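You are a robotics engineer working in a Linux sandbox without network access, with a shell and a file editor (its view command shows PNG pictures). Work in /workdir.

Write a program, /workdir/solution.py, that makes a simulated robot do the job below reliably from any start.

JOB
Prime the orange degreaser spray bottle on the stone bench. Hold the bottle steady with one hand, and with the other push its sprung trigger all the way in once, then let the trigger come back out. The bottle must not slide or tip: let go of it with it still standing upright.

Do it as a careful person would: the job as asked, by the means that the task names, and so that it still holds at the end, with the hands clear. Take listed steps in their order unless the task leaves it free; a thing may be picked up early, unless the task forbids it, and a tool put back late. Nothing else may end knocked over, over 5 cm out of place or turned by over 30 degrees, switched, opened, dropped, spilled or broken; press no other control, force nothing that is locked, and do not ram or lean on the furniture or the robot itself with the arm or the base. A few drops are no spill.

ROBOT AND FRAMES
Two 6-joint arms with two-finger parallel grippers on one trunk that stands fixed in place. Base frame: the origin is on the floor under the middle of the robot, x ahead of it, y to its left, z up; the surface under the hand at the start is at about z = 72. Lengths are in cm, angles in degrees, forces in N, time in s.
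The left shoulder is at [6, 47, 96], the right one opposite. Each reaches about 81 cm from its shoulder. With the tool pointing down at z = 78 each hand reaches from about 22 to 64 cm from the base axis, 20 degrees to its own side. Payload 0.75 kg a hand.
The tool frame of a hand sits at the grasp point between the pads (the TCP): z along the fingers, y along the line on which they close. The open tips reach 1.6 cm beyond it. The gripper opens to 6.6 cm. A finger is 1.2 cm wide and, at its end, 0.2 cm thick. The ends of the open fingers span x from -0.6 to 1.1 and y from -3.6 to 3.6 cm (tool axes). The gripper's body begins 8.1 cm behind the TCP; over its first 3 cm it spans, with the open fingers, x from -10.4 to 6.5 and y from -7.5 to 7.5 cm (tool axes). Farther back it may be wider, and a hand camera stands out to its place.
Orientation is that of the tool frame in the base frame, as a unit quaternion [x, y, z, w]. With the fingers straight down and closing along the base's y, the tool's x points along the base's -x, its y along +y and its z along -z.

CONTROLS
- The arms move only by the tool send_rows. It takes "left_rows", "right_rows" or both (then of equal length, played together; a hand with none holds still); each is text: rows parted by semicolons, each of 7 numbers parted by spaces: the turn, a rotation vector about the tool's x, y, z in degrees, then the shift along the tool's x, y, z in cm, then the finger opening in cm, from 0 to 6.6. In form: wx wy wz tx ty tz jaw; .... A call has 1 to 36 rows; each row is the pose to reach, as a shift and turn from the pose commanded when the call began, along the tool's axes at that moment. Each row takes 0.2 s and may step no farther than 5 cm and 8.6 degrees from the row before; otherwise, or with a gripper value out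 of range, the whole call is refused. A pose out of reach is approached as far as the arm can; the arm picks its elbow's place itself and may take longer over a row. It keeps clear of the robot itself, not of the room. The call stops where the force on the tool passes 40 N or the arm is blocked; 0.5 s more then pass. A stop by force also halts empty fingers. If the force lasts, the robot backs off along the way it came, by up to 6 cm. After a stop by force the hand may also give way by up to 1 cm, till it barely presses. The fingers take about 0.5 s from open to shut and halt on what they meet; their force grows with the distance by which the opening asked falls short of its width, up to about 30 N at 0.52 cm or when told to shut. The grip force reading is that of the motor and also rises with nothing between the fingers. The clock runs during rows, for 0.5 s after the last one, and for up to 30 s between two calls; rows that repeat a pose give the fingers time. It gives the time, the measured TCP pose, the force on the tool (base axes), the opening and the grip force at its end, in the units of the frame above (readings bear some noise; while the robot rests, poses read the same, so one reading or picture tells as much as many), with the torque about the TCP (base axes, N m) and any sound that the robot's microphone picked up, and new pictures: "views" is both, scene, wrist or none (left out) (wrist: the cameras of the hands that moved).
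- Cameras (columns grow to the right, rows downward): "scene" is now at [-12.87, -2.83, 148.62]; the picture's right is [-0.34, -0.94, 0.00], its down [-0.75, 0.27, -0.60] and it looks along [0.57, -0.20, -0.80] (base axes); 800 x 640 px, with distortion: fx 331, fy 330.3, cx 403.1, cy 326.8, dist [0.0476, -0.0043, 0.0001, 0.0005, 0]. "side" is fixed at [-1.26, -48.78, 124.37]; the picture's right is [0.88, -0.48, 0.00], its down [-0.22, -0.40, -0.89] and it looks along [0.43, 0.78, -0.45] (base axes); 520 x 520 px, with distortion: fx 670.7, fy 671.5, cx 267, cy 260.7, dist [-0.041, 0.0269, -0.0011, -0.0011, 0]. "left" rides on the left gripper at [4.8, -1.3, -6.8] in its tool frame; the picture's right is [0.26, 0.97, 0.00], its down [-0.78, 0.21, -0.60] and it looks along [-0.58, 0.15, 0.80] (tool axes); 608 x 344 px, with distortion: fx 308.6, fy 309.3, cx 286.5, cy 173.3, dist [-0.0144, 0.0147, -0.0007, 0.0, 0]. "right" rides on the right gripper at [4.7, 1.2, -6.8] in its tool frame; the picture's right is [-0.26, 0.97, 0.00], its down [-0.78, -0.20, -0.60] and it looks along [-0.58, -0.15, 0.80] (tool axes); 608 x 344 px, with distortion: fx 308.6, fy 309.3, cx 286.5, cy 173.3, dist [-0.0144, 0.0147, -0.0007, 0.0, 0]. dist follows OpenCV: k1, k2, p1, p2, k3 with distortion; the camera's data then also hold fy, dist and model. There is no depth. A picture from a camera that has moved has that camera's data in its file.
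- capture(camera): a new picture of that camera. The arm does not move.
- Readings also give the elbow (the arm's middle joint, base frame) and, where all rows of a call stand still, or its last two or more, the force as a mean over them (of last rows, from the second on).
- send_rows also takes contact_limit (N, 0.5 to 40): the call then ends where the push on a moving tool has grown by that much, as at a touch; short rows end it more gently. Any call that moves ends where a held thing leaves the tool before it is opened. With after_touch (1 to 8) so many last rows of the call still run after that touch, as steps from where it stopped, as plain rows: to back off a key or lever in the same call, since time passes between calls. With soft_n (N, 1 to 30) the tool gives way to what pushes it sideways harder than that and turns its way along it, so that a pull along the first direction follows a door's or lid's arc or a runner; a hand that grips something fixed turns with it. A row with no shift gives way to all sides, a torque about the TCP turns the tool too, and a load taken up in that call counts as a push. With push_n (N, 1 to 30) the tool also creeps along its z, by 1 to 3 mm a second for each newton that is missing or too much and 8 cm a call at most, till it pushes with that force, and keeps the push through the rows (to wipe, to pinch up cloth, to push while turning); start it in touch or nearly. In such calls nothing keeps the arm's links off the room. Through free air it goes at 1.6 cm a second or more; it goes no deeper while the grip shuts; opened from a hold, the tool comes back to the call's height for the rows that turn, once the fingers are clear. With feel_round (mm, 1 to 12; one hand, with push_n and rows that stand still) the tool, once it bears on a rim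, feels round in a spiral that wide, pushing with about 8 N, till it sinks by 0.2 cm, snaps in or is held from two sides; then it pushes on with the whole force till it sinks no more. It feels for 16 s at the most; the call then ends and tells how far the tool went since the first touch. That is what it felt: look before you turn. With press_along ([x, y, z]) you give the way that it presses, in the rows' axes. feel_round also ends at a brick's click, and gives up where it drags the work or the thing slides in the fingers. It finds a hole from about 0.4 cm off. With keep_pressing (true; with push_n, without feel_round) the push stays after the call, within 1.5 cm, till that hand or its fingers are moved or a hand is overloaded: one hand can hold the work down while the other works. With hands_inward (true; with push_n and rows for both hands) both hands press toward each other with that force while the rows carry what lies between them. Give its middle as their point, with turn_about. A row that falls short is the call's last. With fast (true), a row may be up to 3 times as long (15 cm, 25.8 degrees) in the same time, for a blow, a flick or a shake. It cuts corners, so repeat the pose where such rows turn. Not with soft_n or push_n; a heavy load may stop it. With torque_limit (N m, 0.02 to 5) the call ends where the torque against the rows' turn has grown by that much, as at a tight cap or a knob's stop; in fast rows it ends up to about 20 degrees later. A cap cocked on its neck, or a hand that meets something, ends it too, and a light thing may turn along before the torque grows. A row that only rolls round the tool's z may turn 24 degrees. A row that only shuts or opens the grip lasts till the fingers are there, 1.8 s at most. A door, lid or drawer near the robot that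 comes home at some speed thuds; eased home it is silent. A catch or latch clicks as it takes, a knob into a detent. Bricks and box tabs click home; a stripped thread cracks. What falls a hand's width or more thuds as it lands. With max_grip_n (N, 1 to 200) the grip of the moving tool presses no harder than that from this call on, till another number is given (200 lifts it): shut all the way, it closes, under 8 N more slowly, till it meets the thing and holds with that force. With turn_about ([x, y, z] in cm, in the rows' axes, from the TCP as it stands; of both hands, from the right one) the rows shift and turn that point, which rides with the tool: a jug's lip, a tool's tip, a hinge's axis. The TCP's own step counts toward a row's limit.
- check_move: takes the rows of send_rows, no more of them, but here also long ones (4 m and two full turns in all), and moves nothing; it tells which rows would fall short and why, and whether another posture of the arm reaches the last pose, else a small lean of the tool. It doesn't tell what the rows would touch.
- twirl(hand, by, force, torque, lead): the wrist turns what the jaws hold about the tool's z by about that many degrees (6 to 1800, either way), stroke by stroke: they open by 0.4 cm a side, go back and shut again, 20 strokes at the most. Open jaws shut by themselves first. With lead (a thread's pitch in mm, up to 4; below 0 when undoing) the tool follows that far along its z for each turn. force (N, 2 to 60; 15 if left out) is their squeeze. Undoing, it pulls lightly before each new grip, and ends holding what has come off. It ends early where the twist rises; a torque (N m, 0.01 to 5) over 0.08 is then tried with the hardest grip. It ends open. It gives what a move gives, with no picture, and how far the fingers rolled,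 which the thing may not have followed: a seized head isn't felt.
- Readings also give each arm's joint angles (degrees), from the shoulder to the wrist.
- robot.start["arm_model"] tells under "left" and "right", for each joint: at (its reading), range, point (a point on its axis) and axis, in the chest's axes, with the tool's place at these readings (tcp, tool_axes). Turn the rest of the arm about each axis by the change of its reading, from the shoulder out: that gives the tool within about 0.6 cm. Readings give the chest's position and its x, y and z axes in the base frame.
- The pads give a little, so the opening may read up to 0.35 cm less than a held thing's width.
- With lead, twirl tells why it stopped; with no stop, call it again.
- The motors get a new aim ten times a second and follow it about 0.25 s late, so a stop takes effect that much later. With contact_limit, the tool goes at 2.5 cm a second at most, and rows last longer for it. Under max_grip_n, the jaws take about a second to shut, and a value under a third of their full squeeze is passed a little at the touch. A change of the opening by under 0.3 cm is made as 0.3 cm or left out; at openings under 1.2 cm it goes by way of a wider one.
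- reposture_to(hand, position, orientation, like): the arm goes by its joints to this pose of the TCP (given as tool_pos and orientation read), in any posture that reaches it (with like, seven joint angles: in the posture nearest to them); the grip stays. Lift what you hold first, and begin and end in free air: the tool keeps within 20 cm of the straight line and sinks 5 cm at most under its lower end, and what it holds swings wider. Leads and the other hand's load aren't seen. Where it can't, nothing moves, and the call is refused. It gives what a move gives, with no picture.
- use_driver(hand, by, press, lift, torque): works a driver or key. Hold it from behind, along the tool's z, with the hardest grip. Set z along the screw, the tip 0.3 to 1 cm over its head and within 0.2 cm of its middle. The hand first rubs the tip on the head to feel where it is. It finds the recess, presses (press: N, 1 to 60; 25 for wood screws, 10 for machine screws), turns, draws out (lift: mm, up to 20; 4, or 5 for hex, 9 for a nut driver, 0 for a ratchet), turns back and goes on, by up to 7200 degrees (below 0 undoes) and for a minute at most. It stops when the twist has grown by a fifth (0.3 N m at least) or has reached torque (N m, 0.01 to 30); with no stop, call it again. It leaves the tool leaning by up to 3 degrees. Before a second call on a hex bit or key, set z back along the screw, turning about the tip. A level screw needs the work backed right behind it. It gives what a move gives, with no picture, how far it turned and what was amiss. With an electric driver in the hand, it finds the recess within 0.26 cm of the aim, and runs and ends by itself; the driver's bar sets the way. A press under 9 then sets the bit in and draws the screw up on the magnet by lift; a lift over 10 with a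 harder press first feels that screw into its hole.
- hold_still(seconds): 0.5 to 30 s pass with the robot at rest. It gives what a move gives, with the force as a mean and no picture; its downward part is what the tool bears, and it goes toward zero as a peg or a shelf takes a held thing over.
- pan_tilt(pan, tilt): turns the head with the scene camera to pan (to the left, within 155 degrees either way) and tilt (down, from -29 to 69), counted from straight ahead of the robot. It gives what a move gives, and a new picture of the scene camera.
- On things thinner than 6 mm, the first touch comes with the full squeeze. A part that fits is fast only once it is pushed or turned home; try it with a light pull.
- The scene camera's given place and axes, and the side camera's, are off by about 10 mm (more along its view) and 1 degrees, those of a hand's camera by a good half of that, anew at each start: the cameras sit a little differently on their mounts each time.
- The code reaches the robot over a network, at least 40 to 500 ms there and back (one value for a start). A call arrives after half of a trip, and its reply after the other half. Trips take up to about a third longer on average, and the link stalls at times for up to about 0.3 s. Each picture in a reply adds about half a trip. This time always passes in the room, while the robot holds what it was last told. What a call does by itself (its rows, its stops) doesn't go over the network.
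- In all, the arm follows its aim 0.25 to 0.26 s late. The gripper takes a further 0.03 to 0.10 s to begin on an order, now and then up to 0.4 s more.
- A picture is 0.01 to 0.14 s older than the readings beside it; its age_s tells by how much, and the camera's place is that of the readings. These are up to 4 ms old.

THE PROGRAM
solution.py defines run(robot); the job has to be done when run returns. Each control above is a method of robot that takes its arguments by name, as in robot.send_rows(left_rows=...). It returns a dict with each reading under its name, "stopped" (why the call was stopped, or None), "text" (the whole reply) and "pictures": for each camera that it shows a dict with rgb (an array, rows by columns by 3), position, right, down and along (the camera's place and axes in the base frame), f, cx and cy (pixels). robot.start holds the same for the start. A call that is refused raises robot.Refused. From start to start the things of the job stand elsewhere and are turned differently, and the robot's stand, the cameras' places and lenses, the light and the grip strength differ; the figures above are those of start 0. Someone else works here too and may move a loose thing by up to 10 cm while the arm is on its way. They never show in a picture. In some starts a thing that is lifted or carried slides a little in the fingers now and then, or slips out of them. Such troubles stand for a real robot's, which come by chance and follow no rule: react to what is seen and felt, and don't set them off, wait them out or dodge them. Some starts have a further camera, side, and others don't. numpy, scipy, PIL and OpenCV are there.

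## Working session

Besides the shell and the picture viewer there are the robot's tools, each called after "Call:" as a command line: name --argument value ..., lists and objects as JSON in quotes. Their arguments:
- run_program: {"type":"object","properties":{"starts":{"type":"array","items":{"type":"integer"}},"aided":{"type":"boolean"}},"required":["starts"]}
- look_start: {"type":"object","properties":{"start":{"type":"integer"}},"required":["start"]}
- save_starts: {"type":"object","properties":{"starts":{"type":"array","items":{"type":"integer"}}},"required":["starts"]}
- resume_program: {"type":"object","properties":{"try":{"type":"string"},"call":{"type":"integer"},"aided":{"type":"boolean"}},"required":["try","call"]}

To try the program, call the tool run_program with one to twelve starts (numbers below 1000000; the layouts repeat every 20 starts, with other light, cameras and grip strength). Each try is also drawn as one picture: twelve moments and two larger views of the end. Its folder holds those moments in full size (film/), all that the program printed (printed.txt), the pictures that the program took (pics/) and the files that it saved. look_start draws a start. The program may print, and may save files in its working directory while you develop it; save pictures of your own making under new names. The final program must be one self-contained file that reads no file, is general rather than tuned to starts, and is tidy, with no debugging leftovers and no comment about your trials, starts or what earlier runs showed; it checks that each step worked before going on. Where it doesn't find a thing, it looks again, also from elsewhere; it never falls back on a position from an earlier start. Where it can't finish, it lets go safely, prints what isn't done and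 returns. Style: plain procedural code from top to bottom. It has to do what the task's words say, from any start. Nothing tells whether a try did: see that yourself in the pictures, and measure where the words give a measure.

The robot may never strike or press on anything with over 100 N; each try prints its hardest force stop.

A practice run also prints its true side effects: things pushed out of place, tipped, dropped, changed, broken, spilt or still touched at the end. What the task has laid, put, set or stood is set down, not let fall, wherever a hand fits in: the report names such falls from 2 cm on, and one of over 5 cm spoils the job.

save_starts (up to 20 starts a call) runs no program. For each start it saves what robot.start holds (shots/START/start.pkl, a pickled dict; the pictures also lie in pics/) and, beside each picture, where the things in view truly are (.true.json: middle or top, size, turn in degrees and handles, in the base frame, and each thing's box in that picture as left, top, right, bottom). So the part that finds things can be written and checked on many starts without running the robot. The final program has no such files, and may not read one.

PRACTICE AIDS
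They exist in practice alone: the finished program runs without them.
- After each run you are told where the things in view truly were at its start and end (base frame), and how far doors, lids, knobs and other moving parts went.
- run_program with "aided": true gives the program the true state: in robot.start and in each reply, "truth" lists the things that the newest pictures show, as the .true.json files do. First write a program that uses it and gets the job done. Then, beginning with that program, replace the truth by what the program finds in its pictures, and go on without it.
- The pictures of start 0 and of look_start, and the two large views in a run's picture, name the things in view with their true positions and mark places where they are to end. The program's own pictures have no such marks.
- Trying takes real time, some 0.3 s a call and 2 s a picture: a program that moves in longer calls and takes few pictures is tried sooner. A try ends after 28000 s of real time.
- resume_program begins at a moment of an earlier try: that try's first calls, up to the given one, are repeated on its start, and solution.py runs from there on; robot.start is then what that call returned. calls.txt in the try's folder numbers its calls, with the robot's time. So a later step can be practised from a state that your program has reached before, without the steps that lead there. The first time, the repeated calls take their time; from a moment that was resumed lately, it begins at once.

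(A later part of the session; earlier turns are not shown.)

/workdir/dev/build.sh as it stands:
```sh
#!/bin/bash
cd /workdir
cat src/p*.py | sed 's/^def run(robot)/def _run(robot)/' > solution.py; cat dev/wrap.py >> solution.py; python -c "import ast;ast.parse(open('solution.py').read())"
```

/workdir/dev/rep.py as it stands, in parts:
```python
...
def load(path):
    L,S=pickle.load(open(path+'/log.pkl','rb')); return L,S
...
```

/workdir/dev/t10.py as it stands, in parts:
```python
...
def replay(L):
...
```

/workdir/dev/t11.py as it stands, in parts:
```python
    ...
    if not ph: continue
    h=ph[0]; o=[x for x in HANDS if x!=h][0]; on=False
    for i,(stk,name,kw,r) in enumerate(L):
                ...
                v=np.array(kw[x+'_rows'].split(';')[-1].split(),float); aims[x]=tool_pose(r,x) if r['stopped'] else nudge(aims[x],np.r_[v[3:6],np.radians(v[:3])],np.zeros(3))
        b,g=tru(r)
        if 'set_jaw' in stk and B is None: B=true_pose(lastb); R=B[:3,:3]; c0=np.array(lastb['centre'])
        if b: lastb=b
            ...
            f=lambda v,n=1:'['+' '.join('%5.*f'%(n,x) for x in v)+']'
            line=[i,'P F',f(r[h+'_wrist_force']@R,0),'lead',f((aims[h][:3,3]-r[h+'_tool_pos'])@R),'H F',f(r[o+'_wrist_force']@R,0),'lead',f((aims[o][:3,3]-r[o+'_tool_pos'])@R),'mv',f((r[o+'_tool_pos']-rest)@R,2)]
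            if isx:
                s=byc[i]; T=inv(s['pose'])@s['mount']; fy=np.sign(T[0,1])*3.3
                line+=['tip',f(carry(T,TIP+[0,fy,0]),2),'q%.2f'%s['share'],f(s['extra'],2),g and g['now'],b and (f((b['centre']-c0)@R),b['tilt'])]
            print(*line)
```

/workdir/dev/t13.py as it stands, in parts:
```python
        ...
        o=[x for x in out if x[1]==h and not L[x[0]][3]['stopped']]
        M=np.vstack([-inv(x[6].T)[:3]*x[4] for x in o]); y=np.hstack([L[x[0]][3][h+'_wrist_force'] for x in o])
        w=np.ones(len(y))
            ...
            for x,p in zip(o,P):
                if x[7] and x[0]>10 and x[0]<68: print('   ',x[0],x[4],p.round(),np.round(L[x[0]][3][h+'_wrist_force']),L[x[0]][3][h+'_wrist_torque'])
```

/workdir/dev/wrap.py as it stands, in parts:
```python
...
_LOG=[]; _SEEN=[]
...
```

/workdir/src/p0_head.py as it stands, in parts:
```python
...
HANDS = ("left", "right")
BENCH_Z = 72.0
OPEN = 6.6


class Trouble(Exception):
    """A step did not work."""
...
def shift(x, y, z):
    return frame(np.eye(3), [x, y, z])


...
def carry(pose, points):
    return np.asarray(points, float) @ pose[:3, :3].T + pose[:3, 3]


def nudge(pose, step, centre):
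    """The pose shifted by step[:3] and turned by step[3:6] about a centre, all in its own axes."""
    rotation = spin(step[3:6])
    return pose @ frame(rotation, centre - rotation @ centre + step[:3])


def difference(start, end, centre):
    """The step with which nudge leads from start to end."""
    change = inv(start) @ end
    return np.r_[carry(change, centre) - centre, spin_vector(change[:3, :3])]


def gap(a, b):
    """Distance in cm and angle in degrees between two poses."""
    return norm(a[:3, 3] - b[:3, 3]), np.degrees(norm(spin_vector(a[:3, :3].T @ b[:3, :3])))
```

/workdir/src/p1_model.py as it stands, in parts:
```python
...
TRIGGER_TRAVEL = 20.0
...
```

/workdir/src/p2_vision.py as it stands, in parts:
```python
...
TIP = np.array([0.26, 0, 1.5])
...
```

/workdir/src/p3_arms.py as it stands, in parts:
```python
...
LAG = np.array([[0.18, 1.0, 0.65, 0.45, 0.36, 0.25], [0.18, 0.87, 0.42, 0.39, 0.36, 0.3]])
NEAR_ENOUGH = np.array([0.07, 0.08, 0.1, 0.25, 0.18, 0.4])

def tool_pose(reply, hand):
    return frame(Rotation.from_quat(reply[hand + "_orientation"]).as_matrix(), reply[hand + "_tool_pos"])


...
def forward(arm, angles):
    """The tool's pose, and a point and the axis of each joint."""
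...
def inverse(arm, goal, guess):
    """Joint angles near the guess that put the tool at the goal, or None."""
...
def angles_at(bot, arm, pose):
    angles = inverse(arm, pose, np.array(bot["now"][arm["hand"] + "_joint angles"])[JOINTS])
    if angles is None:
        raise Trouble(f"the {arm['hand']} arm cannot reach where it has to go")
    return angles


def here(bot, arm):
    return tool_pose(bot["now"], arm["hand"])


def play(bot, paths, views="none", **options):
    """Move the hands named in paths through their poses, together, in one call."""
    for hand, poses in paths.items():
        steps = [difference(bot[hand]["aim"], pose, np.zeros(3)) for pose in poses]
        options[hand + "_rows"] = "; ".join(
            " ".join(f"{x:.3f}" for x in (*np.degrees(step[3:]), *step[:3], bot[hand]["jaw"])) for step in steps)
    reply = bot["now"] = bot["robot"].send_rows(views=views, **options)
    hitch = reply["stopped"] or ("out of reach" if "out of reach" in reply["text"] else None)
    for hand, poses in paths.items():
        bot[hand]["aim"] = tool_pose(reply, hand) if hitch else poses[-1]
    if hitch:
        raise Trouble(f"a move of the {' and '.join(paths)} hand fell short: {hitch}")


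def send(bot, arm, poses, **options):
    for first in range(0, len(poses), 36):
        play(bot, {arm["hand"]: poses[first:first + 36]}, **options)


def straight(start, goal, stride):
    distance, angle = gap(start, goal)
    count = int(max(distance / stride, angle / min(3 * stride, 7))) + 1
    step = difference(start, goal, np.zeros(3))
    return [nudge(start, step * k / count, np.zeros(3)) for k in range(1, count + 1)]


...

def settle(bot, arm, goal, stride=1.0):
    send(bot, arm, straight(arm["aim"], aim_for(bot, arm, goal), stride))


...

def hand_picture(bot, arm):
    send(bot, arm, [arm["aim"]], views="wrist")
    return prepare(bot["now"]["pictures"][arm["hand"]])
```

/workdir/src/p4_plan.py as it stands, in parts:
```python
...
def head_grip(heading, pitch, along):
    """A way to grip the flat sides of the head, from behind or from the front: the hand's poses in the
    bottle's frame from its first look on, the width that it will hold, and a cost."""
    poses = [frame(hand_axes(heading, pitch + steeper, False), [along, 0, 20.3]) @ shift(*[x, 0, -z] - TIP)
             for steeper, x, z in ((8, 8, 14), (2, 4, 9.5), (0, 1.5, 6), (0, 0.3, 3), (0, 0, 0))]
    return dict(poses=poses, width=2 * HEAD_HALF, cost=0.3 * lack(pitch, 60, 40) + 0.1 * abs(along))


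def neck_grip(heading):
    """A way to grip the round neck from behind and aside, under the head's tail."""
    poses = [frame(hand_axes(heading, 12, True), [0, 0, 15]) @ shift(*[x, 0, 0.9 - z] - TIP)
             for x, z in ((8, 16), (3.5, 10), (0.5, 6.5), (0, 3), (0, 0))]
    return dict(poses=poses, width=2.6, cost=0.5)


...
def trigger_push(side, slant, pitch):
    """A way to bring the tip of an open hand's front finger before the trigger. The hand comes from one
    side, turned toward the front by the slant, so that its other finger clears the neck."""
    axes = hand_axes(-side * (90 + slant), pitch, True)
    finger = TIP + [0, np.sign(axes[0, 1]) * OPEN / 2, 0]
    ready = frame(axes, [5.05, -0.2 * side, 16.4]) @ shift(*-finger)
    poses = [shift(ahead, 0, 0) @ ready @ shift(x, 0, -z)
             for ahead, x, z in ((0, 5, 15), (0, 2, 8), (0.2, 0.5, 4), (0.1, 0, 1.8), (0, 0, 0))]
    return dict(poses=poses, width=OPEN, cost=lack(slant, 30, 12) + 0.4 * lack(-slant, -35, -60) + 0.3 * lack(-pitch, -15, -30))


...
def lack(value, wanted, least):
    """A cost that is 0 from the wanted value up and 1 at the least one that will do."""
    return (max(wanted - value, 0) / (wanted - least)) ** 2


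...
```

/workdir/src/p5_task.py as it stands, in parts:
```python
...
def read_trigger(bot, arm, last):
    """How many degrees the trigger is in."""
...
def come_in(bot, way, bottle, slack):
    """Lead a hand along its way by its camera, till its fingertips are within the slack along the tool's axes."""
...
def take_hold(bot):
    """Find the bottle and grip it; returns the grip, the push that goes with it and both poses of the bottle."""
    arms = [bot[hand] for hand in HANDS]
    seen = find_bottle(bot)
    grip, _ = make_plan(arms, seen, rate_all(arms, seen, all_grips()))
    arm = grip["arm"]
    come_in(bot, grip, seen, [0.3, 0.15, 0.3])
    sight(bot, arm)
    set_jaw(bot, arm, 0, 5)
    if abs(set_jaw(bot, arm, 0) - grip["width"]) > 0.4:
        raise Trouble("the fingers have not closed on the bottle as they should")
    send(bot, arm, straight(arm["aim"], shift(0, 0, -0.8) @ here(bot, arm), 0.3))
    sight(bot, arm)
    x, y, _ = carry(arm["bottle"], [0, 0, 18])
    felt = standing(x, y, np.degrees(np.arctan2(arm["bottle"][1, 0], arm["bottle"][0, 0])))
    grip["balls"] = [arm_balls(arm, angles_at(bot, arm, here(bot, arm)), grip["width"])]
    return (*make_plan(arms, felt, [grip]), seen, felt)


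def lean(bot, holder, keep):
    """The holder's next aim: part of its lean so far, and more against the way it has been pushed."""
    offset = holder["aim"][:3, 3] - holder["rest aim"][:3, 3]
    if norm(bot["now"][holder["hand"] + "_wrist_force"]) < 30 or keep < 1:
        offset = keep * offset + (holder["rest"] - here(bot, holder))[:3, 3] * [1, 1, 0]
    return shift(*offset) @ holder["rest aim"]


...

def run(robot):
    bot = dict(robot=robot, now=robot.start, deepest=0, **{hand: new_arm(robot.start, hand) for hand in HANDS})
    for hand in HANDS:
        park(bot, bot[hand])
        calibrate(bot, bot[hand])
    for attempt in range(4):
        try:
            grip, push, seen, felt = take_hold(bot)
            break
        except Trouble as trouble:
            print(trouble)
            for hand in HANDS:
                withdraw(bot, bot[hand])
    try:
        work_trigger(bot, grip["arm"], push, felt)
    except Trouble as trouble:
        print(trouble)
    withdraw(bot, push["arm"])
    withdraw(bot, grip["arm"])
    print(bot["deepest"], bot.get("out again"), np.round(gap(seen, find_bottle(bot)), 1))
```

```bash
cd /workdir/dev && python t11.py 007_start0 007_start2;  python rep.py 007_start6 > /dev/null
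```

```text
/workdir/runs/007_start0
37 P F [   -4    -4     1] lead [ -0.0  -0.0  -0.0] H F [    1    -2     7] lead [ -0.1   0.0  -0.8] mv [ 0.00  0.00  0.00] tip [ 5.13  0.30 16.46] q0.84 [ 0.00  0.98] -0.0 ('[  0.1  -0.1   0.0]', 0)
39 P F [    6     7    -5] lead [ -0.3  -0.1   0.5] H F [    0    -0     6] lead [ -0.1   0.0  -0.8] mv [ 0.00  0.00  0.00] tip [ 4.93  0.34 16.43] q0.85 [ 0.00  0.98] -0.0 ('[  0.1  -0.1   0.0]', 0)
41 P F [    7     8    -6] lead [ -0.3  -0.0   0.7] H F [   -0    -2     6] lead [ -0.1   0.0  -0.8] mv [ 0.00  0.00  0.00] tip [ 4.64  0.24 16.28] q0.86 [ 0.00  0.97] -0.0 ('[  0.1  -0.1   0.0]', 0)
43 P F [   11     8   -10] lead [ -0.3   0.0   0.8] H F [   -0    -1     7] lead [ -0.1   0.0  -0.8] mv [-0.01 -0.00  0.00] tip [ 4.51  0.18 16.09] q0.83 [ 0.00  0.98] -0.0 ('[  0.1  -0.1   0.0]', 0)
45 P F [   12     9   -10] lead [ -0.6   0.1   0.9] H F [   -1    -0     5] lead [ -0.1   0.0  -0.8] mv [-0.06 -0.02  0.01] tip [ 4.49  0.15 16.10] q0.85 [ 0.00  0.98] -0.0 ('[  0.1  -0.2   0.0]', 0)
47 P F [   11     8   -12] lead [ -0.9   0.1   1.0] H F [   -5     4     5] lead [  0.0   0.1  -0.8] mv [-0.08 -0.04  0.01] tip [ 4.50  0.14 16.15] q0.84 [ 0.00  0.97] -0.0 ('[  0.1  -0.2   0.1]', 0)
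49 P F [    9     5   -12] lead [ -1.1   0.2   1.2] H F [  -10    10     4] lead [  0.1   0.2  -0.8] mv [-0.11 -0.09  0.00] tip [ 4.48  0.10 16.15] q0.82 [ 0.25  0.93] 0.8 ('[  0.1  -0.2   0.1]', 0)
51 P F [   14     9   -14] lead [ -1.3   0.3   1.3] H F [  -14    15     3] lead [  0.3   0.3  -0.8] mv [-0.16 -0.16 -0.01] tip [ 4.46  0.11 16.15] q0.81 [ 1.00  0.97] 1.1 ('[  0.1  -0.2   0.1]', 0)
53 P F [   15     7   -16] lead [ -1.5   0.4   1.4] H F [   -9     6     6] lead [  0.4   0.5  -0.8] mv [-0.16 -0.17 -0.01] tip [ 4.33  0.13 16.12] q0.72 [ 3.25  0.95] 3.3 ('[  0.1  -0.3   0.1]', 0)
55 P F [   17     6   -14] lead [ -1.5   0.4   1.4] H F [   -4    -5    11] lead [  0.5   0.6  -0.8] mv [-0.08 -0.10 -0.02] tip [ 4.29  0.15 16.11] q0.81 [ 4.00  0.96] 3.9 ('[  0.1  -0.2   0.0]', 0)
57 P F [    1   -13     2] lead [ -1.7   0.3  -0.2] H F [   -4    -7    12] lead [  0.6   0.7  -0.8] mv [-0.05 -0.07 -0.02] tip [ 4.21  0.29 16.12] q0.77 [ 5.25  0.95] 5.3 ('[  0.1  -0.2   0.0]', 0)
59 P F [    3    -7    -4] lead [ -1.6   0.4   0.9] H F [   -6    -3    10] lead [  0.6   0.8  -0.8] mv [-0.05 -0.10 -0.01] tip [ 3.92  0.27 16.08] q0.67 [ 9.50  0.86] 10.2 ('[  0.1  -0.2   0.1]', 0)
61 P F [   13     1    -7] lead [ -1.8   0.3   0.7] H F [   -4    -7    10] lead [  0.6   0.8  -0.8] mv [-0.00 -0.03  0.00] tip [ 4.04  0.34 16.06] q0.72 [ 7.75  0.92] 6.9 ('[  0.1  -0.2   0.1]', 0)
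63 P F [    2   -11    -7] lead [ -1.5   0.7   1.4] H F [   -4    -6     9] lead [  0.6   0.8  -0.8] mv [ 0.00 -0.01  0.00] tip [ 3.81  0.34 16.09] q0.67 [11.50  0.85] 11.9 ('[  0.1  -0.2   0.1]', 0)
65 P F [   14     4   -12] lead [ -2.0   0.4   1.3] H F [   -4    -5     8] lead [  0.6   0.8  -0.8] mv [-0.01 -0.01  0.00] tip [ 3.77  0.36 16.07] q0.81 [12.00  0.89] 12.2 ('[  0.1  -0.2   0.1]', 0)
67 P F [   16    10   -15] lead [ -1.9   0.3   1.5] H F [   -5    -5     8] lead [  0.6   0.8  -0.8] mv [-0.01 -0.02  0.00] tip [ 3.50  0.34 16.08] q0.65 [16.50  0.83] 17.0 ('[  0.1  -0.2   0.1]', 0)
69 P F [   19     9   -16] lead [ -1.9   0.3   1.4] H F [   -5    -4     9] lead [  0.7   0.9  -0.8] mv [-0.04 -0.05  0.00] tip [ 3.47  0.32 16.08] q0.78 [17.50  0.85] 17.7 ('[  0.1  -0.2   0.0]', 0)
71 P F [   18    10   -18] lead [ -1.9   0.3   1.5] H F [   -6    -3     7] lead [  0.7   0.9  -0.8] mv [-0.06 -0.06  0.00] tip [ 3.38  0.31 16.09] q0.74 [19.25  0.87] 19.2 ('[  0.1  -0.2   0.0]', 0)
73 P F [   15    10   -17] lead [ -2.0   0.3   1.6] H F [   -5    -7    10] lead [  0.9   1.1  -0.8] mv [-0.15 -0.15  0.00] tip [ 3.30  0.32 16.08] q0.81 [20.25  0.89] 20.0 ('[ -0.0  -0.3   0.0]', 0)
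75 P F [   15     7   -16] lead [ -1.9   0.5   1.8] H F [   -2   -12    12] lead [  1.1   1.3  -0.8] mv [-0.18 -0.19  0.00] tip [ 3.25  0.37 16.06] q0.84 [20.25  0.88] 20.0 ('[ -0.0  -0.3   0.0]', 0)
76 P F [    2    -2    -9] lead [ -1.2   0.5   1.6] H F [   -3   -11    10] lead [  1.1   1.3  -0.8] mv [-0.18 -0.21  0.00]
77 P F [   -2    -8    -4] lead [ -1.2   0.5   1.1] H F [   -3   -12    11] lead [  1.0   1.4  -0.8] mv [-0.16 -0.28  0.01]
78 P F [   -1   -10     0] lead [ -1.1   0.3   0.4] H F [   -0   -13    12] lead [  0.9   1.4  -0.8] mv [-0.14 -0.24  0.00]
79 P F [   -5    -9     5] lead [ -0.4   0.1  -0.1] H F [    1   -13    10] lead [  0.7   1.1  -0.8] mv [-0.09 -0.12 -0.01]
80 P F [  -10    -9     6] lead [  0.2  -0.1  -0.3] H F [   -5     3     3] lead [  0.4   0.7  -0.8] mv [-0.03 -0.08  0.02]
81 P F [   -9    -9     6] lead [  0.2  -0.0  -0.3] H F [   -9    12     0] lead [  0.0   0.1  -0.8] mv [-0.12 -0.04  0.00]
82 P F [   -9    -8     6] lead [  0.2  -0.1  -0.3] H F [   -8    12     1] lead [  0.0   0.1  -0.8] mv [-0.12 -0.04 -0.01] tip [ 5.40  0.39 16.73] q0.82 [ 0.00  0.97] -0.0 ('[ -0.0  -0.3   0.1]', 1)
/workdir/runs/007_start2
45 P F [    5     8     3] lead [  0.0   0.0  -0.1] H F [   -3     3     6] lead [ -0.1   0.2  -0.8] mv [ 0.00  0.00  0.00] tip [ 4.81 -0.08 16.84] q0.75 [ 0.00  0.95] -0.0 ('[  0.2  -0.2   0.1]', 1)
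47 P F [   10    14     6] lead [ -0.1   0.3  -0.5] H F [   -3     3     5] lead [ -0.1   0.2  -0.8] mv [-0.04 -0.06 -0.01] tip [ 4.64 -0.13 16.72] q0.75 [ 0.00  0.93] -0.0 ('[  0.1  -0.2   0.1]', 1)
49 P F [   13    15     6] lead [ -0.5   0.3  -0.4] H F [   -1     1     4] lead [  0.0   0.3  -0.8] mv [-0.11 -0.11 -0.02] tip [ 4.62 -0.14 16.72] q0.74 [ 0.25  0.94] -0.0 ('[  0.0  -0.3   0.1]', 1)
51 P F [   14    15     9] lead [ -0.5   0.6  -0.5] H F [   -3    -1     5] lead [  0.2   0.6  -0.9] mv [-0.20 -0.24  0.03] tip [ 4.41 -0.03 16.63] q0.63 [ 3.25  0.91] 3.4 ('[  0.0  -0.4   0.1]', 1)
53 P F [   15    17     9] lead [ -0.5   0.7  -0.5] H F [   -2    -4     4] lead [  0.4   0.8  -0.9] mv [-0.22 -0.25  0.03] tip [ 4.36 -0.05 16.58] q0.67 [ 4.50  0.91] 4.7 ('[  0.0  -0.4   0.1]', 1)
55 P F [   18    15     7] lead [ -0.7   0.7  -0.3] H F [   -2    -6     3] lead [  0.6   1.1  -0.9] mv [-0.22 -0.26  0.04] tip [ 4.19 -0.00 16.53] q0.62 [ 7.25  0.88] 7.5 ('[ -0.1  -0.4   0.1]', 1)
57 P F [   18    16     7] lead [ -0.8   0.8  -0.3] H F [    1   -11     3] lead [  0.9   1.3  -0.9] mv [-0.21 -0.24  0.04] tip [ 4.04 -0.01 16.49] q0.61 [10.25  0.85] 10.4 ('[  0.0  -0.4   0.1]', 1)
59 P F [   20    14     6] lead [ -1.0   0.8  -0.3] H F [    0   -13     2] lead [  1.1   1.5  -0.9] mv [-0.21 -0.20  0.04] tip [ 3.86 -0.02 16.45] q0.59 [13.75  0.84] 13.9 ('[  0.0  -0.4   0.1]', 1)
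61 P F [   19    16     3] lead [ -0.9   0.7   0.3] H F [   -1   -14     0] lead [  1.3   1.7  -0.9] mv [-0.19 -0.12  0.03] tip [ 3.64 -0.02 15.93] q0.66 [14.00  0.91] 14.3 ('[  0.0  -0.3   0.1]', 1)
63 P F [    3   -13    -5] lead [ -1.0   0.7   1.2] H F [   -5    -8     2] lead [  1.4   1.7  -0.9] mv [-0.12 -0.05  0.03] tip [ 3.30  0.13 15.79] q0.51 [17.75  0.86] 18.0 ('[  0.1  -0.2   0.1]', 0)
65 P F [   20    17     4] lead [ -1.0   0.8   0.5] H F [   -6    -7     3] lead [  1.5   1.8  -0.9] mv [-0.12 -0.05  0.03] tip [ 3.17  0.10 15.78] q0.56 [19.50  0.87] 19.7 ('[  0.0  -0.3   0.1]', 0)
67 P F [    4   -13    -5] lead [ -1.1   0.7   1.4] H F [  -11    -1     5] lead [  1.6   1.8  -0.9] mv [-0.11 -0.05  0.03] tip [ 3.03  0.14 15.55] q0.66 [20.25  0.89] 20.0 ('[  0.1  -0.2   0.1]', 0)
68 P F [   -4   -20   -13] lead [ -0.7   0.1   2.3] H F [  -11     3     5] lead [  1.4   1.5  -0.8] mv [-0.03  0.04  0.01]
69 P F [   -7   -21   -13] lead [ -0.4  -0.1   2.2] H F [  -13     8     6] lead [  1.0   1.1  -0.8] mv [ 0.08  0.13  0.01]
70 P F [   -8   -14   -13] lead [ -0.1  -0.3   2.1] H F [  -10     8     6] lead [  0.5   0.6  -0.8] mv [ 0.20  0.24 -0.02]
71 P F [   -9   -15   -12] lead [  0.1  -0.5   1.9] H F [   -9    13     8] lead [ -0.1   0.0  -0.8] mv [ 0.27  0.36  0.00]
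72 P F [  -10   -17   -11] lead [  0.0  -0.3   1.5] H F [   -8    15     9] lead [ -0.5  -0.4  -0.8] mv [ 0.23  0.35 -0.02]
73 P F [   -9   -17   -11] lead [  0.1  -0.2   1.4] H F [   -5    10     8] lead [ -0.6  -0.4  -0.8] mv [ 0.21  0.27 -0.02]
74 P F [   -9   -17   -10] lead [  0.1  -0.2   1.4] H F [   -4     9     8] lead [ -0.6  -0.4  -0.8] mv [ 0.21  0.25 -0.02] tip [ 5.21  0.30 14.92] q0.68 [ 0.00  0.93] -0.0 ('[  0.4   0.1   0.1]', 1)
```

```bash
cd /workdir/dev && cat > t15.py <<'EOF'
from t10 import *
for run in sys.argv[1:]:
  for path in sorted(glob.glob('/workdir/runs/'+run)):
    L,S=load(path); print(path); byc={s['call']-1:s for s in S}; A,out=replay(L)
    h=[s['hand'] for s in S if s['extra'] is not None][0]; q0=None
    f=lambda v,n=1:'['+' '.join('%5.*f'%(n,x) for x in v)+']'
    for i,hh,t,q,lead,tau,J,mv in out:
        if hh!=h: continue
        if L[i][3]['stopped']: break
        if (i in byc and byc[i]['extra'] is not None) or 'let_out' in L[i][0]:
            if q0 is None:
                q0=q; s=byc[i]; T=inv(s['pose'])@s['mount']; R0=tool_pose(L[i][3],h); B=R0@inv(T); fy=np.sign(T[0,1])*3.3; P=TIP+[0,fy,0]
                q1=inverse(A[h],B@shift(-1.5,0,0)@T,q); print('q',f(q,0),'stroke',f(q1-q,2))
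                Tt,Pp,X=forward(A[h],q); Jp=np.cross(X,carry(Tt,P)-Pp)@B[:3,:3]; print('cm/deg x',f(np.radians(Jp[:,0]),2),'z',f(np.radians(Jp[:,2]),2))
            line=[i,'dq',f(q-q0,2),'lead',f(lead,2),'tau',f(tau),'motor tip',f(carry(inv(B)@tool_pose(L[i][3],h),P),2)]
            if i in byc: s=byc[i]; line+=['seen',f(carry(inv(s['pose'])@s['mount'],P),2),s['extra'][0]]
            print(*line)
EOF
python t15.py 007_start16 007_start6 | cut -c1-230
```

```text
/workdir/runs/007_start16
q [   48    54    64    82    59    67] stroke [ 0.90  2.69 -5.52 -1.38 -0.35  3.42]
cm/deg x [-0.33  0.13  0.31 -0.17  0.17 -0.02] z [ 0.04 -1.04 -0.55  0.30  0.16  0.05]
35 dq [ 0.00  0.00  0.00  0.00  0.00  0.00] lead [-0.01 -0.02 -0.01 -0.28 -0.05 -0.09] tau [  2.2  -1.4   1.7  -0.7   2.4  -0.1] motor tip [ 4.99  0.27 16.38] seen [ 4.99  0.27 16.38] 0.0
37 dq [ 0.18  0.45 -0.99 -0.09  0.01  0.47] lead [ 0.11  0.66 -0.61 -0.67 -0.06  0.42] tau [  3.3  -1.3   2.8  -0.8   3.9   0.0] motor tip [ 4.69  0.29 16.47] seen [ 4.72  0.33 16.50] 0.0
39 dq [ 0.20  1.30 -2.72 -1.83  0.13  1.59] lead [ 0.27  0.39 -0.23  0.29 -0.19  0.29] tau [  3.3  -0.7   3.7  -1.2   4.0  -0.0] motor tip [ 4.57  0.13 16.08] seen [ 4.60  0.19 16.13] 0.0
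41 dq [ 0.22  1.66 -2.97 -1.62  0.08  1.87] lead [ 0.41  0.62 -0.83  0.64 -0.14  0.50] tau [  2.7  -0.7   3.9  -1.7   4.3  -0.2] motor tip [ 4.49  0.12 15.92] seen [ 4.54  0.19 15.97] 0.5
43 dq [ 0.25  2.37 -4.53 -1.63  1.01  2.54] lead [ 0.49  0.45 -0.66  0.65 -0.28  0.49] tau [  2.3   0.5   4.8  -1.8   4.4  -0.1] motor tip [ 4.27  0.17 16.20] seen [ 4.32  0.35 16.24] 4.5
45 dq [ 0.27  3.38 -6.46 -3.11  1.93  3.52] lead [ 0.57  0.39 -0.72  0.06 -0.26  0.93] tau [  3.1   0.1   4.6  -1.6   4.8  -0.1] motor tip [ 4.24  0.21 15.93] seen [ 4.29  0.34 16.02] 5.25
47 dq [ 0.67  3.40 -5.80 -2.94  0.85  4.25] lead [ 0.45 -1.19  0.40  1.12 -0.58  0.20] tau [ -4.0   1.7  -0.9  -0.3  -2.1  -0.3] motor tip [ 4.05  0.47 15.51] seen [ 4.13  0.60 15.53] 5.25
49 dq [ 0.71  3.32 -6.11 -2.68  0.67  3.27] lead [ 0.41 -1.11 -0.83  1.26 -0.64  0.19] tau [  0.7   4.4   5.4  -2.3   3.1  -0.1] motor tip [ 3.87  0.36 15.77] seen [ 3.93  0.60 15.84] 9.25
51 dq [ 0.31  4.79 -9.09 -4.18  2.25  4.46] lead [ 0.17  0.25 -0.43  0.54 -0.29  0.70] tau [  4.2   1.0   5.2  -1.9   5.2  -0.1] motor tip [ 3.89 -0.02 15.66] seen [ 3.94  0.19 15.81] 9.25
53 dq [ 0.36  4.76 -8.71 -3.64  1.68  4.89] lead [ 0.39 -1.16  0.74  1.23 -0.92  0.27] tau [ -4.5   1.2  -0.8  -0.3  -1.8  -0.2] motor tip [ 3.76 -0.06 15.60] seen [ 3.76  0.27 15.77] 12.25
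55 dq [ 0.38  6.20 -10.94 -3.28  2.53  5.48] lead [ 0.37 -0.13  0.10  0.86  0.03  0.49] tau [  3.3   0.7   4.9  -2.0   5.2  -0.3] motor tip [ 3.43 -0.08 15.56] seen [ 3.43  0.29 15.68] 16.25
57 dq [ 0.40  6.32 -11.88 -4.87  2.85  5.88] lead [ 0.48 -0.24 -0.38  0.60 -0.30  0.99] tau [  3.4   2.2   5.7  -2.1   5.3  -0.1] motor tip [ 3.50 -0.12 15.52] seen [ 3.45  0.23 15.64] 16.0
59 dq [ 0.71  6.14 -9.46 -3.38  0.94  4.92] lead [ 0.45 -1.91  0.49  1.25 -0.46 -0.05] tau [ -3.4   4.6   1.9  -1.0  -1.2  -0.1] motor tip [ 3.45  0.12 14.54] seen [ 3.33  0.37 14.54] 6.75
61 dq [ 0.93  5.77 -8.18 -1.62 -0.38  3.31] lead [ 0.45 -2.86  0.80  1.54 -0.43 -0.11] tau [ -5.8   6.2  -0.3  -0.6  -4.8  -0.2] motor tip [ 3.18  0.13 14.51] seen [ 3.17  0.28 14.59] 7.0
63 dq [ 0.99  5.81 -9.95 -5.29  0.27  4.02] lead [ 0.47 -2.91 -0.75  1.97  0.47  1.19] tau [ -0.1  10.2   7.9  -3.5   1.5  -0.3] motor tip [ 3.36  0.09 14.46] seen [ 3.25  0.33 14.58] 6.75
65 dq [ 0.97  5.80 -8.63 -2.49 -0.25  3.75] lead [ 0.49 -2.99 -0.01  2.54 -0.05  1.46] tau [ -4.4   8.3   2.2  -2.1  -3.5  -0.7] motor tip [ 3.20  0.15 14.50] seen [ 3.14  0.24 14.55] 7.0
67 dq [ 1.01  6.80 -11.59 -5.65  1.15  6.91] lead [ 0.56 -0.16 -0.16  0.82  0.06  0.52] tau [  3.3   1.4   5.2  -1.9   5.0  -0.2] motor tip [ 3.21  0.18 14.46] seen [ 3.14  0.24 14.50] 7.0
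69 dq [ 1.03  7.10 -12.65 -6.53  1.56  5.67] lead [ 0.66 -1.39 -0.03  2.12  0.07  0.43] tau [  4.0   6.0   8.3  -3.2   5.4  -0.3] motor tip [ 3.19  0.13 14.46] seen [ 3.12  0.25 14.50] 7.0
71 dq [ 1.04  7.18 -12.85 -6.59  1.58  5.80] lead [ 0.76 -1.90 -0.49  3.21  0.04  1.25] tau [ -1.3   7.5   5.7  -3.4   1.4  -0.7] motor tip [ 3.16  0.11 14.46] seen [ 3.12  0.25 14.51] 7.0
73 dq [ 1.03  7.27 -13.24 -6.70  1.58  6.54] lead [ 0.89 -2.43 -0.36  3.44  0.04  1.78] tau [ -0.3   9.0   7.2  -4.1   2.1  -0.8] motor tip [ 3.07  0.04 14.60] seen [ 3.05  0.20 14.49] 7.25
/workdir/runs/007_start6
q [   35    40   100   107    66    39] stroke [ 0.40  1.79 -4.03 -0.66 -0.89  2.28]
cm/deg x [ 0.17  0.12  0.45 -0.25  0.17 -0.01] z [-0.02 -0.88 -0.46  0.23  0.30  0.06]
37 dq [ 0.00  0.00  0.00  0.00  0.00  0.00] lead [-0.04  0.02 -0.04 -0.14  0.06 -0.17] tau [  0.3  -0.0   0.4  -0.2   0.2   0.0] motor tip [ 4.94 -0.07 16.60] seen [ 4.94 -0.07 16.60] 0.0
39 dq [-0.01  0.69 -1.42 -0.81  0.20  0.52] lead [ 0.27  0.31 -0.04 -0.11 -0.82  0.10] tau [  2.5  -1.7   2.5  -1.4   2.7  -0.0] motor tip [ 4.63 -0.07 16.55] seen [ 4.60 -0.13 16.54] 0.25
41 dq [ 0.24  0.79 -2.08 -1.24 -0.85  1.52] lead [ 0.16  0.85 -0.58  0.31 -0.13 -0.24] tau [  2.1  -2.4   3.0  -1.7   3.4   0.0] motor tip [ 4.31 -0.13 16.41] seen [ 4.36 -0.15 16.40] 3.75
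43 dq [ 0.27  1.42 -3.14 -1.51 -0.72  1.47] lead [ 0.22  0.73 -0.37  0.59 -0.26 -0.19] tau [  2.0  -2.3   3.3  -1.8   3.1   0.1] motor tip [ 4.01 -0.13 16.31] seen [ 4.15 -0.13 16.28] 7.25
45 dq [ 0.33  1.69 -3.40 -1.20 -0.83  2.11] lead [ 0.36  0.63 -0.62  0.70 -0.55  0.31] tau [  1.0  -2.1   3.5  -2.2   3.4  -0.2] motor tip [ 3.84 -0.11 16.27] seen [ 4.02 -0.15 16.27] 9.5
47 dq [ 0.36  2.17 -4.71 -2.53 -1.04  3.26] lead [ 0.33  0.54 -0.48  0.29 -0.33  0.01] tau [  1.9  -2.2   3.8  -2.0   3.4  -0.0] motor tip [ 3.61 -0.15 16.14] seen [ 3.88 -0.27 16.13] 11.5
49 dq [ 0.10  3.13 -6.34 -4.19  0.16  4.66] lead [ 0.02  0.28 -0.23  0.65 -0.42 -0.11] tau [  1.7  -1.5   3.5  -1.9   3.0  -0.0] motor tip [ 3.61 -0.14 16.07] seen [ 3.80 -0.43 15.99] 12.0
51 dq [ 0.01  3.87 -7.37 -4.33  1.00  4.52] lead [-0.12  0.23 -0.25  0.79 -0.29  0.03] tau [  3.1  -1.3   4.2  -2.4   3.1  -0.0] motor tip [ 3.46 -0.12 16.07] seen [ 3.72 -0.41 16.02] 13.25
53 dq [-0.05  4.15 -8.52 -5.90  1.06  5.67] lead [-0.06  0.45 -0.34  0.48 -0.60  0.49] tau [  3.4  -1.7   4.2  -2.3   3.7  -0.0] motor tip [ 3.39 -0.13 16.04] seen [ 3.61 -0.39 16.00] 14.75
55 dq [ 0.05  4.22 -8.68 -5.84  0.80  6.27] lead [-0.17  0.37 -0.74  0.67 -0.71  0.56] tau [  2.3  -1.5   3.4  -2.2   3.6  -0.1] motor tip [ 3.28 -0.17 16.02] seen [ 3.53 -0.38 15.98] 15.5
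57 dq [ 0.04  4.72 -9.43 -5.96  1.34  6.65] lead [-0.16  0.57 -0.96  0.79  0.13  0.71] tau [  3.0  -0.8   4.9  -2.7   3.3  -0.1] motor tip [ 3.16 -0.20 16.06] seen [ 3.45 -0.36 15.98] 17.5
59 dq [ 0.03  5.06 -10.23 -6.43  1.44  7.28] lead [-0.14  0.23 -0.63  1.26 -0.54  0.60] tau [  3.1  -0.5   5.0  -2.8   3.5  -0.2] motor tip [ 3.00 -0.18 16.06] seen [ 3.26 -0.37 15.99] 20.5
61 dq [ 0.26  5.03 -9.72 -5.87  0.64  6.81] lead [ 0.04 -1.35  0.20  1.10 -0.95 -0.11] tau [ -3.1   2.9  -0.0  -0.1  -1.4  -0.2] motor tip [ 2.95 -0.28 15.75] seen [ 3.06 -0.55 15.66] 20.75
62 dq [ 0.26  4.67 -8.10 -5.06  0.52  5.51] lead [-0.01 -1.75  0.47  1.05 -0.79 -0.13] tau [ -3.6   4.1  -0.4   0.2  -2.4  -0.1] motor tip [ 3.38 -0.30 15.41]
63 dq [ 0.28  4.06 -6.43 -3.95  0.53  4.38] lead [-0.08 -1.88  0.65  0.71 -0.76 -0.29] tau [ -3.2   4.1  -0.5   0.4  -2.6  -0.1] motor tip [ 3.75 -0.35 15.41]
64 dq [ 0.34  3.14 -4.48 -2.80  0.28  3.00] lead [-0.20 -1.67  0.52  0.32 -0.43 -0.20] tau [ -3.1   3.7  -0.7   0.5  -2.4  -0.0] motor tip [ 4.16 -0.40 15.46]
65 dq [ 0.32  2.68 -3.05 -2.03  0.33  1.91] lead [-0.23 -1.89  0.88  0.30 -0.40 -0.37] tau [ -2.3   4.6  -1.1   0.8  -3.2  -0.0] motor tip [ 4.55 -0.41 15.36]
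66 dq [ 0.29  1.79 -1.19 -1.23  0.23  0.84] lead [-0.26 -1.67  0.77  0.26 -0.20 -0.55] tau [ -2.5   3.8  -1.7   1.0  -2.8  -0.0] motor tip [ 5.04 -0.43 15.40]
67 dq [ 0.26  1.31  0.35 -0.58  0.16 -0.37] lead [-0.29 -1.83  0.95  0.35 -0.00 -0.58] tau [ -2.5   4.2  -1.3   1.0  -3.5  -0.0] motor tip [ 5.50 -0.44 15.19]
68 dq [ 0.24  1.31  0.48 -0.28  0.24 -0.68] lead [-0.26 -1.84  0.82  0.05 -0.08 -0.27] tau [ -2.3   4.2  -1.3   0.9  -3.4  -0.0] motor tip [ 5.50 -0.40 15.20] seen [ 5.41 -0.71 15.12] 0.0
```

```bash
cd /workdir/dev && cat t13.py | head -30; cat > t16.py <<'EOF'
from t10 import *
from scipy.optimize import least_squares
for path in sorted(glob.glob('/workdir/runs/00[67]*')):
    L,S=load(path); A,out=replay(L)
    stop=min([i for i,x in enumerate(L) if x[3].get('stopped') or 'out of reach' in x[3].get('text','')]+[999])
    for h in HANDS:
        M=[];Y=[];M2=[];Y2=[]
        for i,hh,t,q,lead,tau,J,mv in out:
            if hh!=h or i>=stop or 'hand_picture' not in L[i][0]: continue
            W=-inv(J.T)*lead/100
            M.append(W[:3]);Y.append(L[i][3][h+'_wrist_force']); M2.append(W[3:]);Y2.append(L[i][3][h+'_wrist_torque'])
        M=np.vstack(M);Y=np.hstack(Y); M2=np.vstack(M2);Y2=np.hstack(Y2)
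        k=np.linalg.lstsq(M,Y,rcond=None)[0]; k2=np.linalg.lstsq(M2,Y2,rcond=None)[0]
        print(path[-11:],h,k.round(),'res %.1f'%np.std(M@k-Y),'| torque',k2.round(),'res %.2f'%np.std(M2@k2-Y2))
EOF
python t16.py
```

```text
from t10 import *
for path in sorted(glob.glob('/workdir/runs/00[56]_*')):
    L,S=load(path); A,out=replay(L)
    for h in HANDS:
        o=[x for x in out if x[1]==h and not L[x[0]][3]['stopped']]
        M=np.vstack([-inv(x[6].T)[:3]*x[4] for x in o]); y=np.hstack([L[x[0]][3][h+'_wrist_force'] for x in o])
        w=np.ones(len(y))
        for _ in range(8):
            c=np.linalg.lstsq(M*w[:,None],y*w,rcond=None)[0]; w=1/np.sqrt(1+((M@c-y)/2)**2)
        print(path[-10:],h[0],len(o),'rms %.1f of %.1f'%(np.std(M@c-y),np.std(y)),c)
        if path.endswith('006_start3') and h=='right' or path.endswith('005_start0') and h=='left':
            P=(M@c).reshape(-1,3)
            for x,p in zip(o,P):
                if x[7] and x[0]>10 and x[0]<68: print('   ',x[0],x[4],p.round(),np.round(L[x[0]][3][h+'_wrist_force']),L[x[0]][3][h+'_wrist_torque'])
/006_start0 left [ 360.  283.  200. -894. -318.  -77.] res 4.0 | torque [ 41. -15.   5.  10.   7. -11.] res 0.17
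/006_start0 right [ 152.  271.  245.  -30. -165.  -18.] res 2.5 | torque [ 28.  16. -43. -37.  39.  14.] res 0.18
006_start18 left [  77.  243.  -59. 1825.  761. -351.] res 8.0 | torque [-16.  18. -34. -22.  90.   4.] res 0.20
006_start18 right [135. 273. 485. -20. 284.  37.] res 2.7 | torque [ 11. -19. -15.   7.  42.  13.] res 0.13
/006_start3 left [175. 311. 377. -40.  69.  12.] res 2.1 | torque [21. -6. -9. 10. 26.  3.] res 0.18
/006_start3 right [  75.  522.   96.  -48. -200.   30.] res 4.2 | torque [-29. -12.   2.   1.  21.  -4.] res 0.13
/006_start6 left [  183.   165.   130. -3936.   288.  -192.] res 5.1 | torque [ 80. -10.  -1. -13.  52.  17.] res 0.16
/006_start6 right [  35.  423.  436. -307.  356.  -76.] res 3.2 | torque [-14. -32.  -6.  -0.  35.   1.] res 0.14
/007_start0 left [ 136.  424.  122. -630.  206.  -51.] res 4.0 | torque [ 28.  38. -31.   0.  60.  -9.] res 0.15
/007_start0 right [  97.  250.  273. -149.  -74.  -59.] res 3.4 | torque [-22.  31. -35.  22.  51.  10.] res 0.19
007_start16 left [-188.  140.  170.  -79. -118.  275.] res 8.0 | torque [-31.   7.  -6.  10.  46.  18.] res 0.20
007_start16 right [386. 288. 373. 584.  66.  20.] res 2.5 | torque [ 10. -75.  -6.  10.  45.   2.] res 0.15
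/007_start2 left [ 645.  336.  -71. -532.   -7. -284.] res 6.5 | torque [ 19.   3. -16.  16. 114.   6.] res 0.15
/007_start2 right [191. 501. 225. -59. -97. -34.] res 2.5 | torque [14. -5.  5.  5. 55. -1.] res 0.12
/007_start6 left [ 100.  325.  300. -332.  261.    5.] res 1.9 | torque [ 21.  27. -10.   8.  56.  13.] res 0.19
/007_start6 right [ -2. 299. 516. -32. 231. -21.] res 4.5 | torque [-23. -16.  -5.  13.  55.   2.] res 0.15
```

```bash
cd /workdir && python - <<'EOF'
p=open('src/p3_arms.py').read()
p=p.replace('''NEAR_ENOUGH =''','''STIFFNESS = np.array([220, 290, 280, 80, 120, 40])  # N cm for each degree
NEAR_ENOUGH =''')
p=p.replace('''def settle(''','''def aim_to_bear(arm, angles, point, force, lag=0):
    """The command with which the soft arm, standing at these angles, bears with a force on a point of its tool."""
    pose, points, axes = forward(arm, angles)
    return forward(arm, angles + lag + np.cross(axes, carry(pose, point) - points) @ force / STIFFNESS)[0]


def settle(''')
open('src/p3_arms.py','w').write(p)
p=open('src/p4_plan.py').read()
p=p.replace('[5.05, -0.2 * side, 16.4]','[5.1, side * (slant - 60) / 150, 16.6]')
p=p.replace('''    return dict(poses=poses, width=OPEN, cost=lack(slant, 30, 12) + 0.4 * lack(-slant, -35, -60) + 0.3 * lack(-pitch, -15, -30))''','''    cost = lack(slant, 30, 12) + 0.4 * lack(-slant, -35, -60) + 0.3 * lack(-pitch, -15, -30)
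    return dict(poses=poses, width=OPEN, cost=cost, point=finger)''')
p=p.replace('cost=0.3 * lack(pitch, 60, 40) + 0.1 * abs(along))','cost=0.3 * lack(pitch, 60, 40) + 0.1 * abs(along), point=TIP)').replace('cost=0.5)','cost=0.5, point=TIP)')
open('src/p4_plan.py','w').write(p)
p=open('src/p5_task.py').read()
a=p.index('def lean('); b=p.index('def run(')
p=p[:a]+'''def new_stroke(bot, holder, push):
    """The state of the pushing finger's straight way into the trigger, and of the hand that holds against it."""
    pusher = push["arm"]
    start, inward = here(bot, pusher), -pusher["bottle"][:3, 0]
    travel = angles_at(bot, pusher, shift(*1.5 * inward) @ start) - angles_at(bot, pusher, start)
    return dict(holder=holder, pusher=pusher, finger=push["point"], line=carry(push["poses"][-1], push["point"]),
                start=start, inward=inward, lag=np.clip(travel / 0.5, -1, 1) * LAG.mean(0), rest=here(bot, holder),
                depth=0.0, force=0.0, trim=np.zeros(3), brace=np.zeros(3))


def advance(bot, stroke, step):
    """Move the finger in or out by a step while the holder bears against it. What the finger falls short
    adds to its force in the next step, and what the holder yields adds to its brace."""
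    holder, pusher, inward, goal = stroke["holder"], stroke["pusher"], stroke["inward"], stroke["depth"] + step
    angles = angles_at(bot, pusher, shift(*goal * inward + stroke["trim"]) @ stroke["start"])
    push = aim_to_bear(pusher, angles, stroke["finger"], stroke["force"] * (inward + [0, 0, 0.2]), np.sign(step) * stroke["lag"])
    hold = aim_to_bear(holder, angles_at(bot, holder, stroke["rest"]), TIP,
                       stroke["brace"] - 0.7 * stroke["force"] * inward - [0, 0, PRESS_DOWN])
    play(bot, {arm["hand"]: [between(arm["aim"], aim, 0.5), aim, aim] for arm, aim in ((pusher, push), (holder, hold))})
    stroke["depth"] = (carry(here(bot, pusher), stroke["finger"]) - carry(stroke["start"], stroke["finger"])) @ inward
    stroke["force"] = max(stroke["force"] + 7 * (goal - stroke["depth"]), 0)
    stroke["brace"] += 4 * (carry(stroke["rest"], TIP) - carry(here(bot, holder), TIP)) * [1, 1, 0]
    STATE(stroke)


def STATE(stroke):
    pass


def push_in(bot, stroke):
    """Push the trigger step by step till it is seen at its stop."""
    pusher = stroke["pusher"]
    angles = [read_trigger(bot, pusher, 0)]
    while stroke["depth"] < 3.2 and stroke["force"] < 20:
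        advance(bot, stroke, 0.25 if angles[-1] < 16 else 0.15)
        angles.append(read_trigger(bot, pusher, angles[-1]))
        bot["deepest"] = max(bot["deepest"], angles[-1])
        if min(angles[-2:]) > TRIGGER_TRAVEL - 0.6 or min(angles[-5:]) > TRIGGER_TRAVEL - 2:
            return
        astray = carry(inv(pusher["bottle"]) @ here(bot, pusher), stroke["finger"]) - stroke["line"]
        if abs(astray[1:]).max() > 1:
            raise Trouble("the finger is sliding off the trigger")
        stroke["trim"] -= 0.5 * pusher["bottle"][:3, 1:3] @ astray[1:]
    raise Trouble("the trigger does not go all the way in")


def let_out(bot, stroke):
    """Draw the finger back off the trigger, while both hands ease off."""
    for _ in range(12):
        stroke["force"] *= 0.7
        stroke["brace"] *= 0.6
        advance(bot, stroke, -0.35)
        if stroke["depth"] < -0.2:
            break


def work_trigger(bot, holder, push, bottle):
    come_in(bot, push, bottle, 0.2)
    stroke = new_stroke(bot, holder, push)
    try:
        push_in(bot, stroke)
    finally:
        let_out(bot, stroke)
    bot["out again"] = read_trigger(bot, push["arm"], 0) < 2.5


'''+p[b:]
p=p.replace('''    send(bot, arm, straight(arm["aim"], shift(0, 0, -0.8) @ here(bot, arm), 0.3))
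''','''    angles = angles_at(bot, arm, here(bot, arm))
    send(bot, arm, straight(arm["aim"], aim_to_bear(arm, angles, TIP, [0, 0, -PRESS_DOWN]), 0.3))
''').replace('angles_at(bot, arm, here(bot, arm)), grip["width"])]','angles, grip["width"])]')
open('src/p5_task.py','w').write(p)
p=open('src/p0_head.py').read()
p=p.replace('OPEN = 6.6\n','OPEN = 6.6\nPRESS_DOWN = 3.0  # N with which the holding hand keeps the bottle on the bench\n')
p=p.replace('''def gap(''','''def between(start, end, share):
    return nudge(start, share * difference(start, end, np.zeros(3)), np.zeros(3))


def gap(''')
open('src/p0_head.py','w').write(p)
p=open('src/p3_arms.py').read()
p=p.replace('''    step = difference(start, goal, np.zeros(3))
    return [nudge(start, step * k / count, np.zeros(3)) for k in range(1, count + 1)]''','''    return [between(start, goal, k / count) for k in range(1, count + 1)]''')
open('src/p3_arms.py','w').write(p)
p=open('dev/wrap.py').read()
p=p.replace('def run(robot)','''def STATE(s): _LOG[-1][3]['state']={k:np.array(s[k]) for k in ('depth','force','trim','brace')}
def run(robot)''')
open('dev/wrap.py','w').write(p)
p=open('dev/t11.py').read()
p=p.replace("'lead',f((aims[h][:3,3]-r[h+'_tool_pos'])@R),","'d%.2f f%.1f'%(state['depth'],state['force']),f(state['trim']@R)[6:],").replace("'lead',f((aims[o][:3,3]-r[o+'_tool_pos'])@R),","'br',f(state['brace']@R)[:12],").replace("        b,g=tru(r)\n","        b,g=tru(r); state=r.get('state',state)\n").replace("on=False","on=False; state=dict(depth=0,force=0,trim=np.zeros(3),brace=np.zeros(3))")
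p=p.replace("'P F',f(r[h+'_wrist_force']@R,0)","'P%3.0f'%norm(r[h+'_wrist_force'])").replace("'H F',f(r[o+'_wrist_force']@R,0)","'H%3.0f'%norm(r[o+'_wrist_force'])").replace("b and (f((b['centre']-c0)@R),b['tilt'])","b and f((b['centre']-c0)@R)+' %d'%b['tilt']").replace("print(*line)","print(' '.join(' '.join(map(str,line)).split()))")
open('dev/t11.py','w').write(p)
EOF
dev/build.sh
```

```text
(no output)
```

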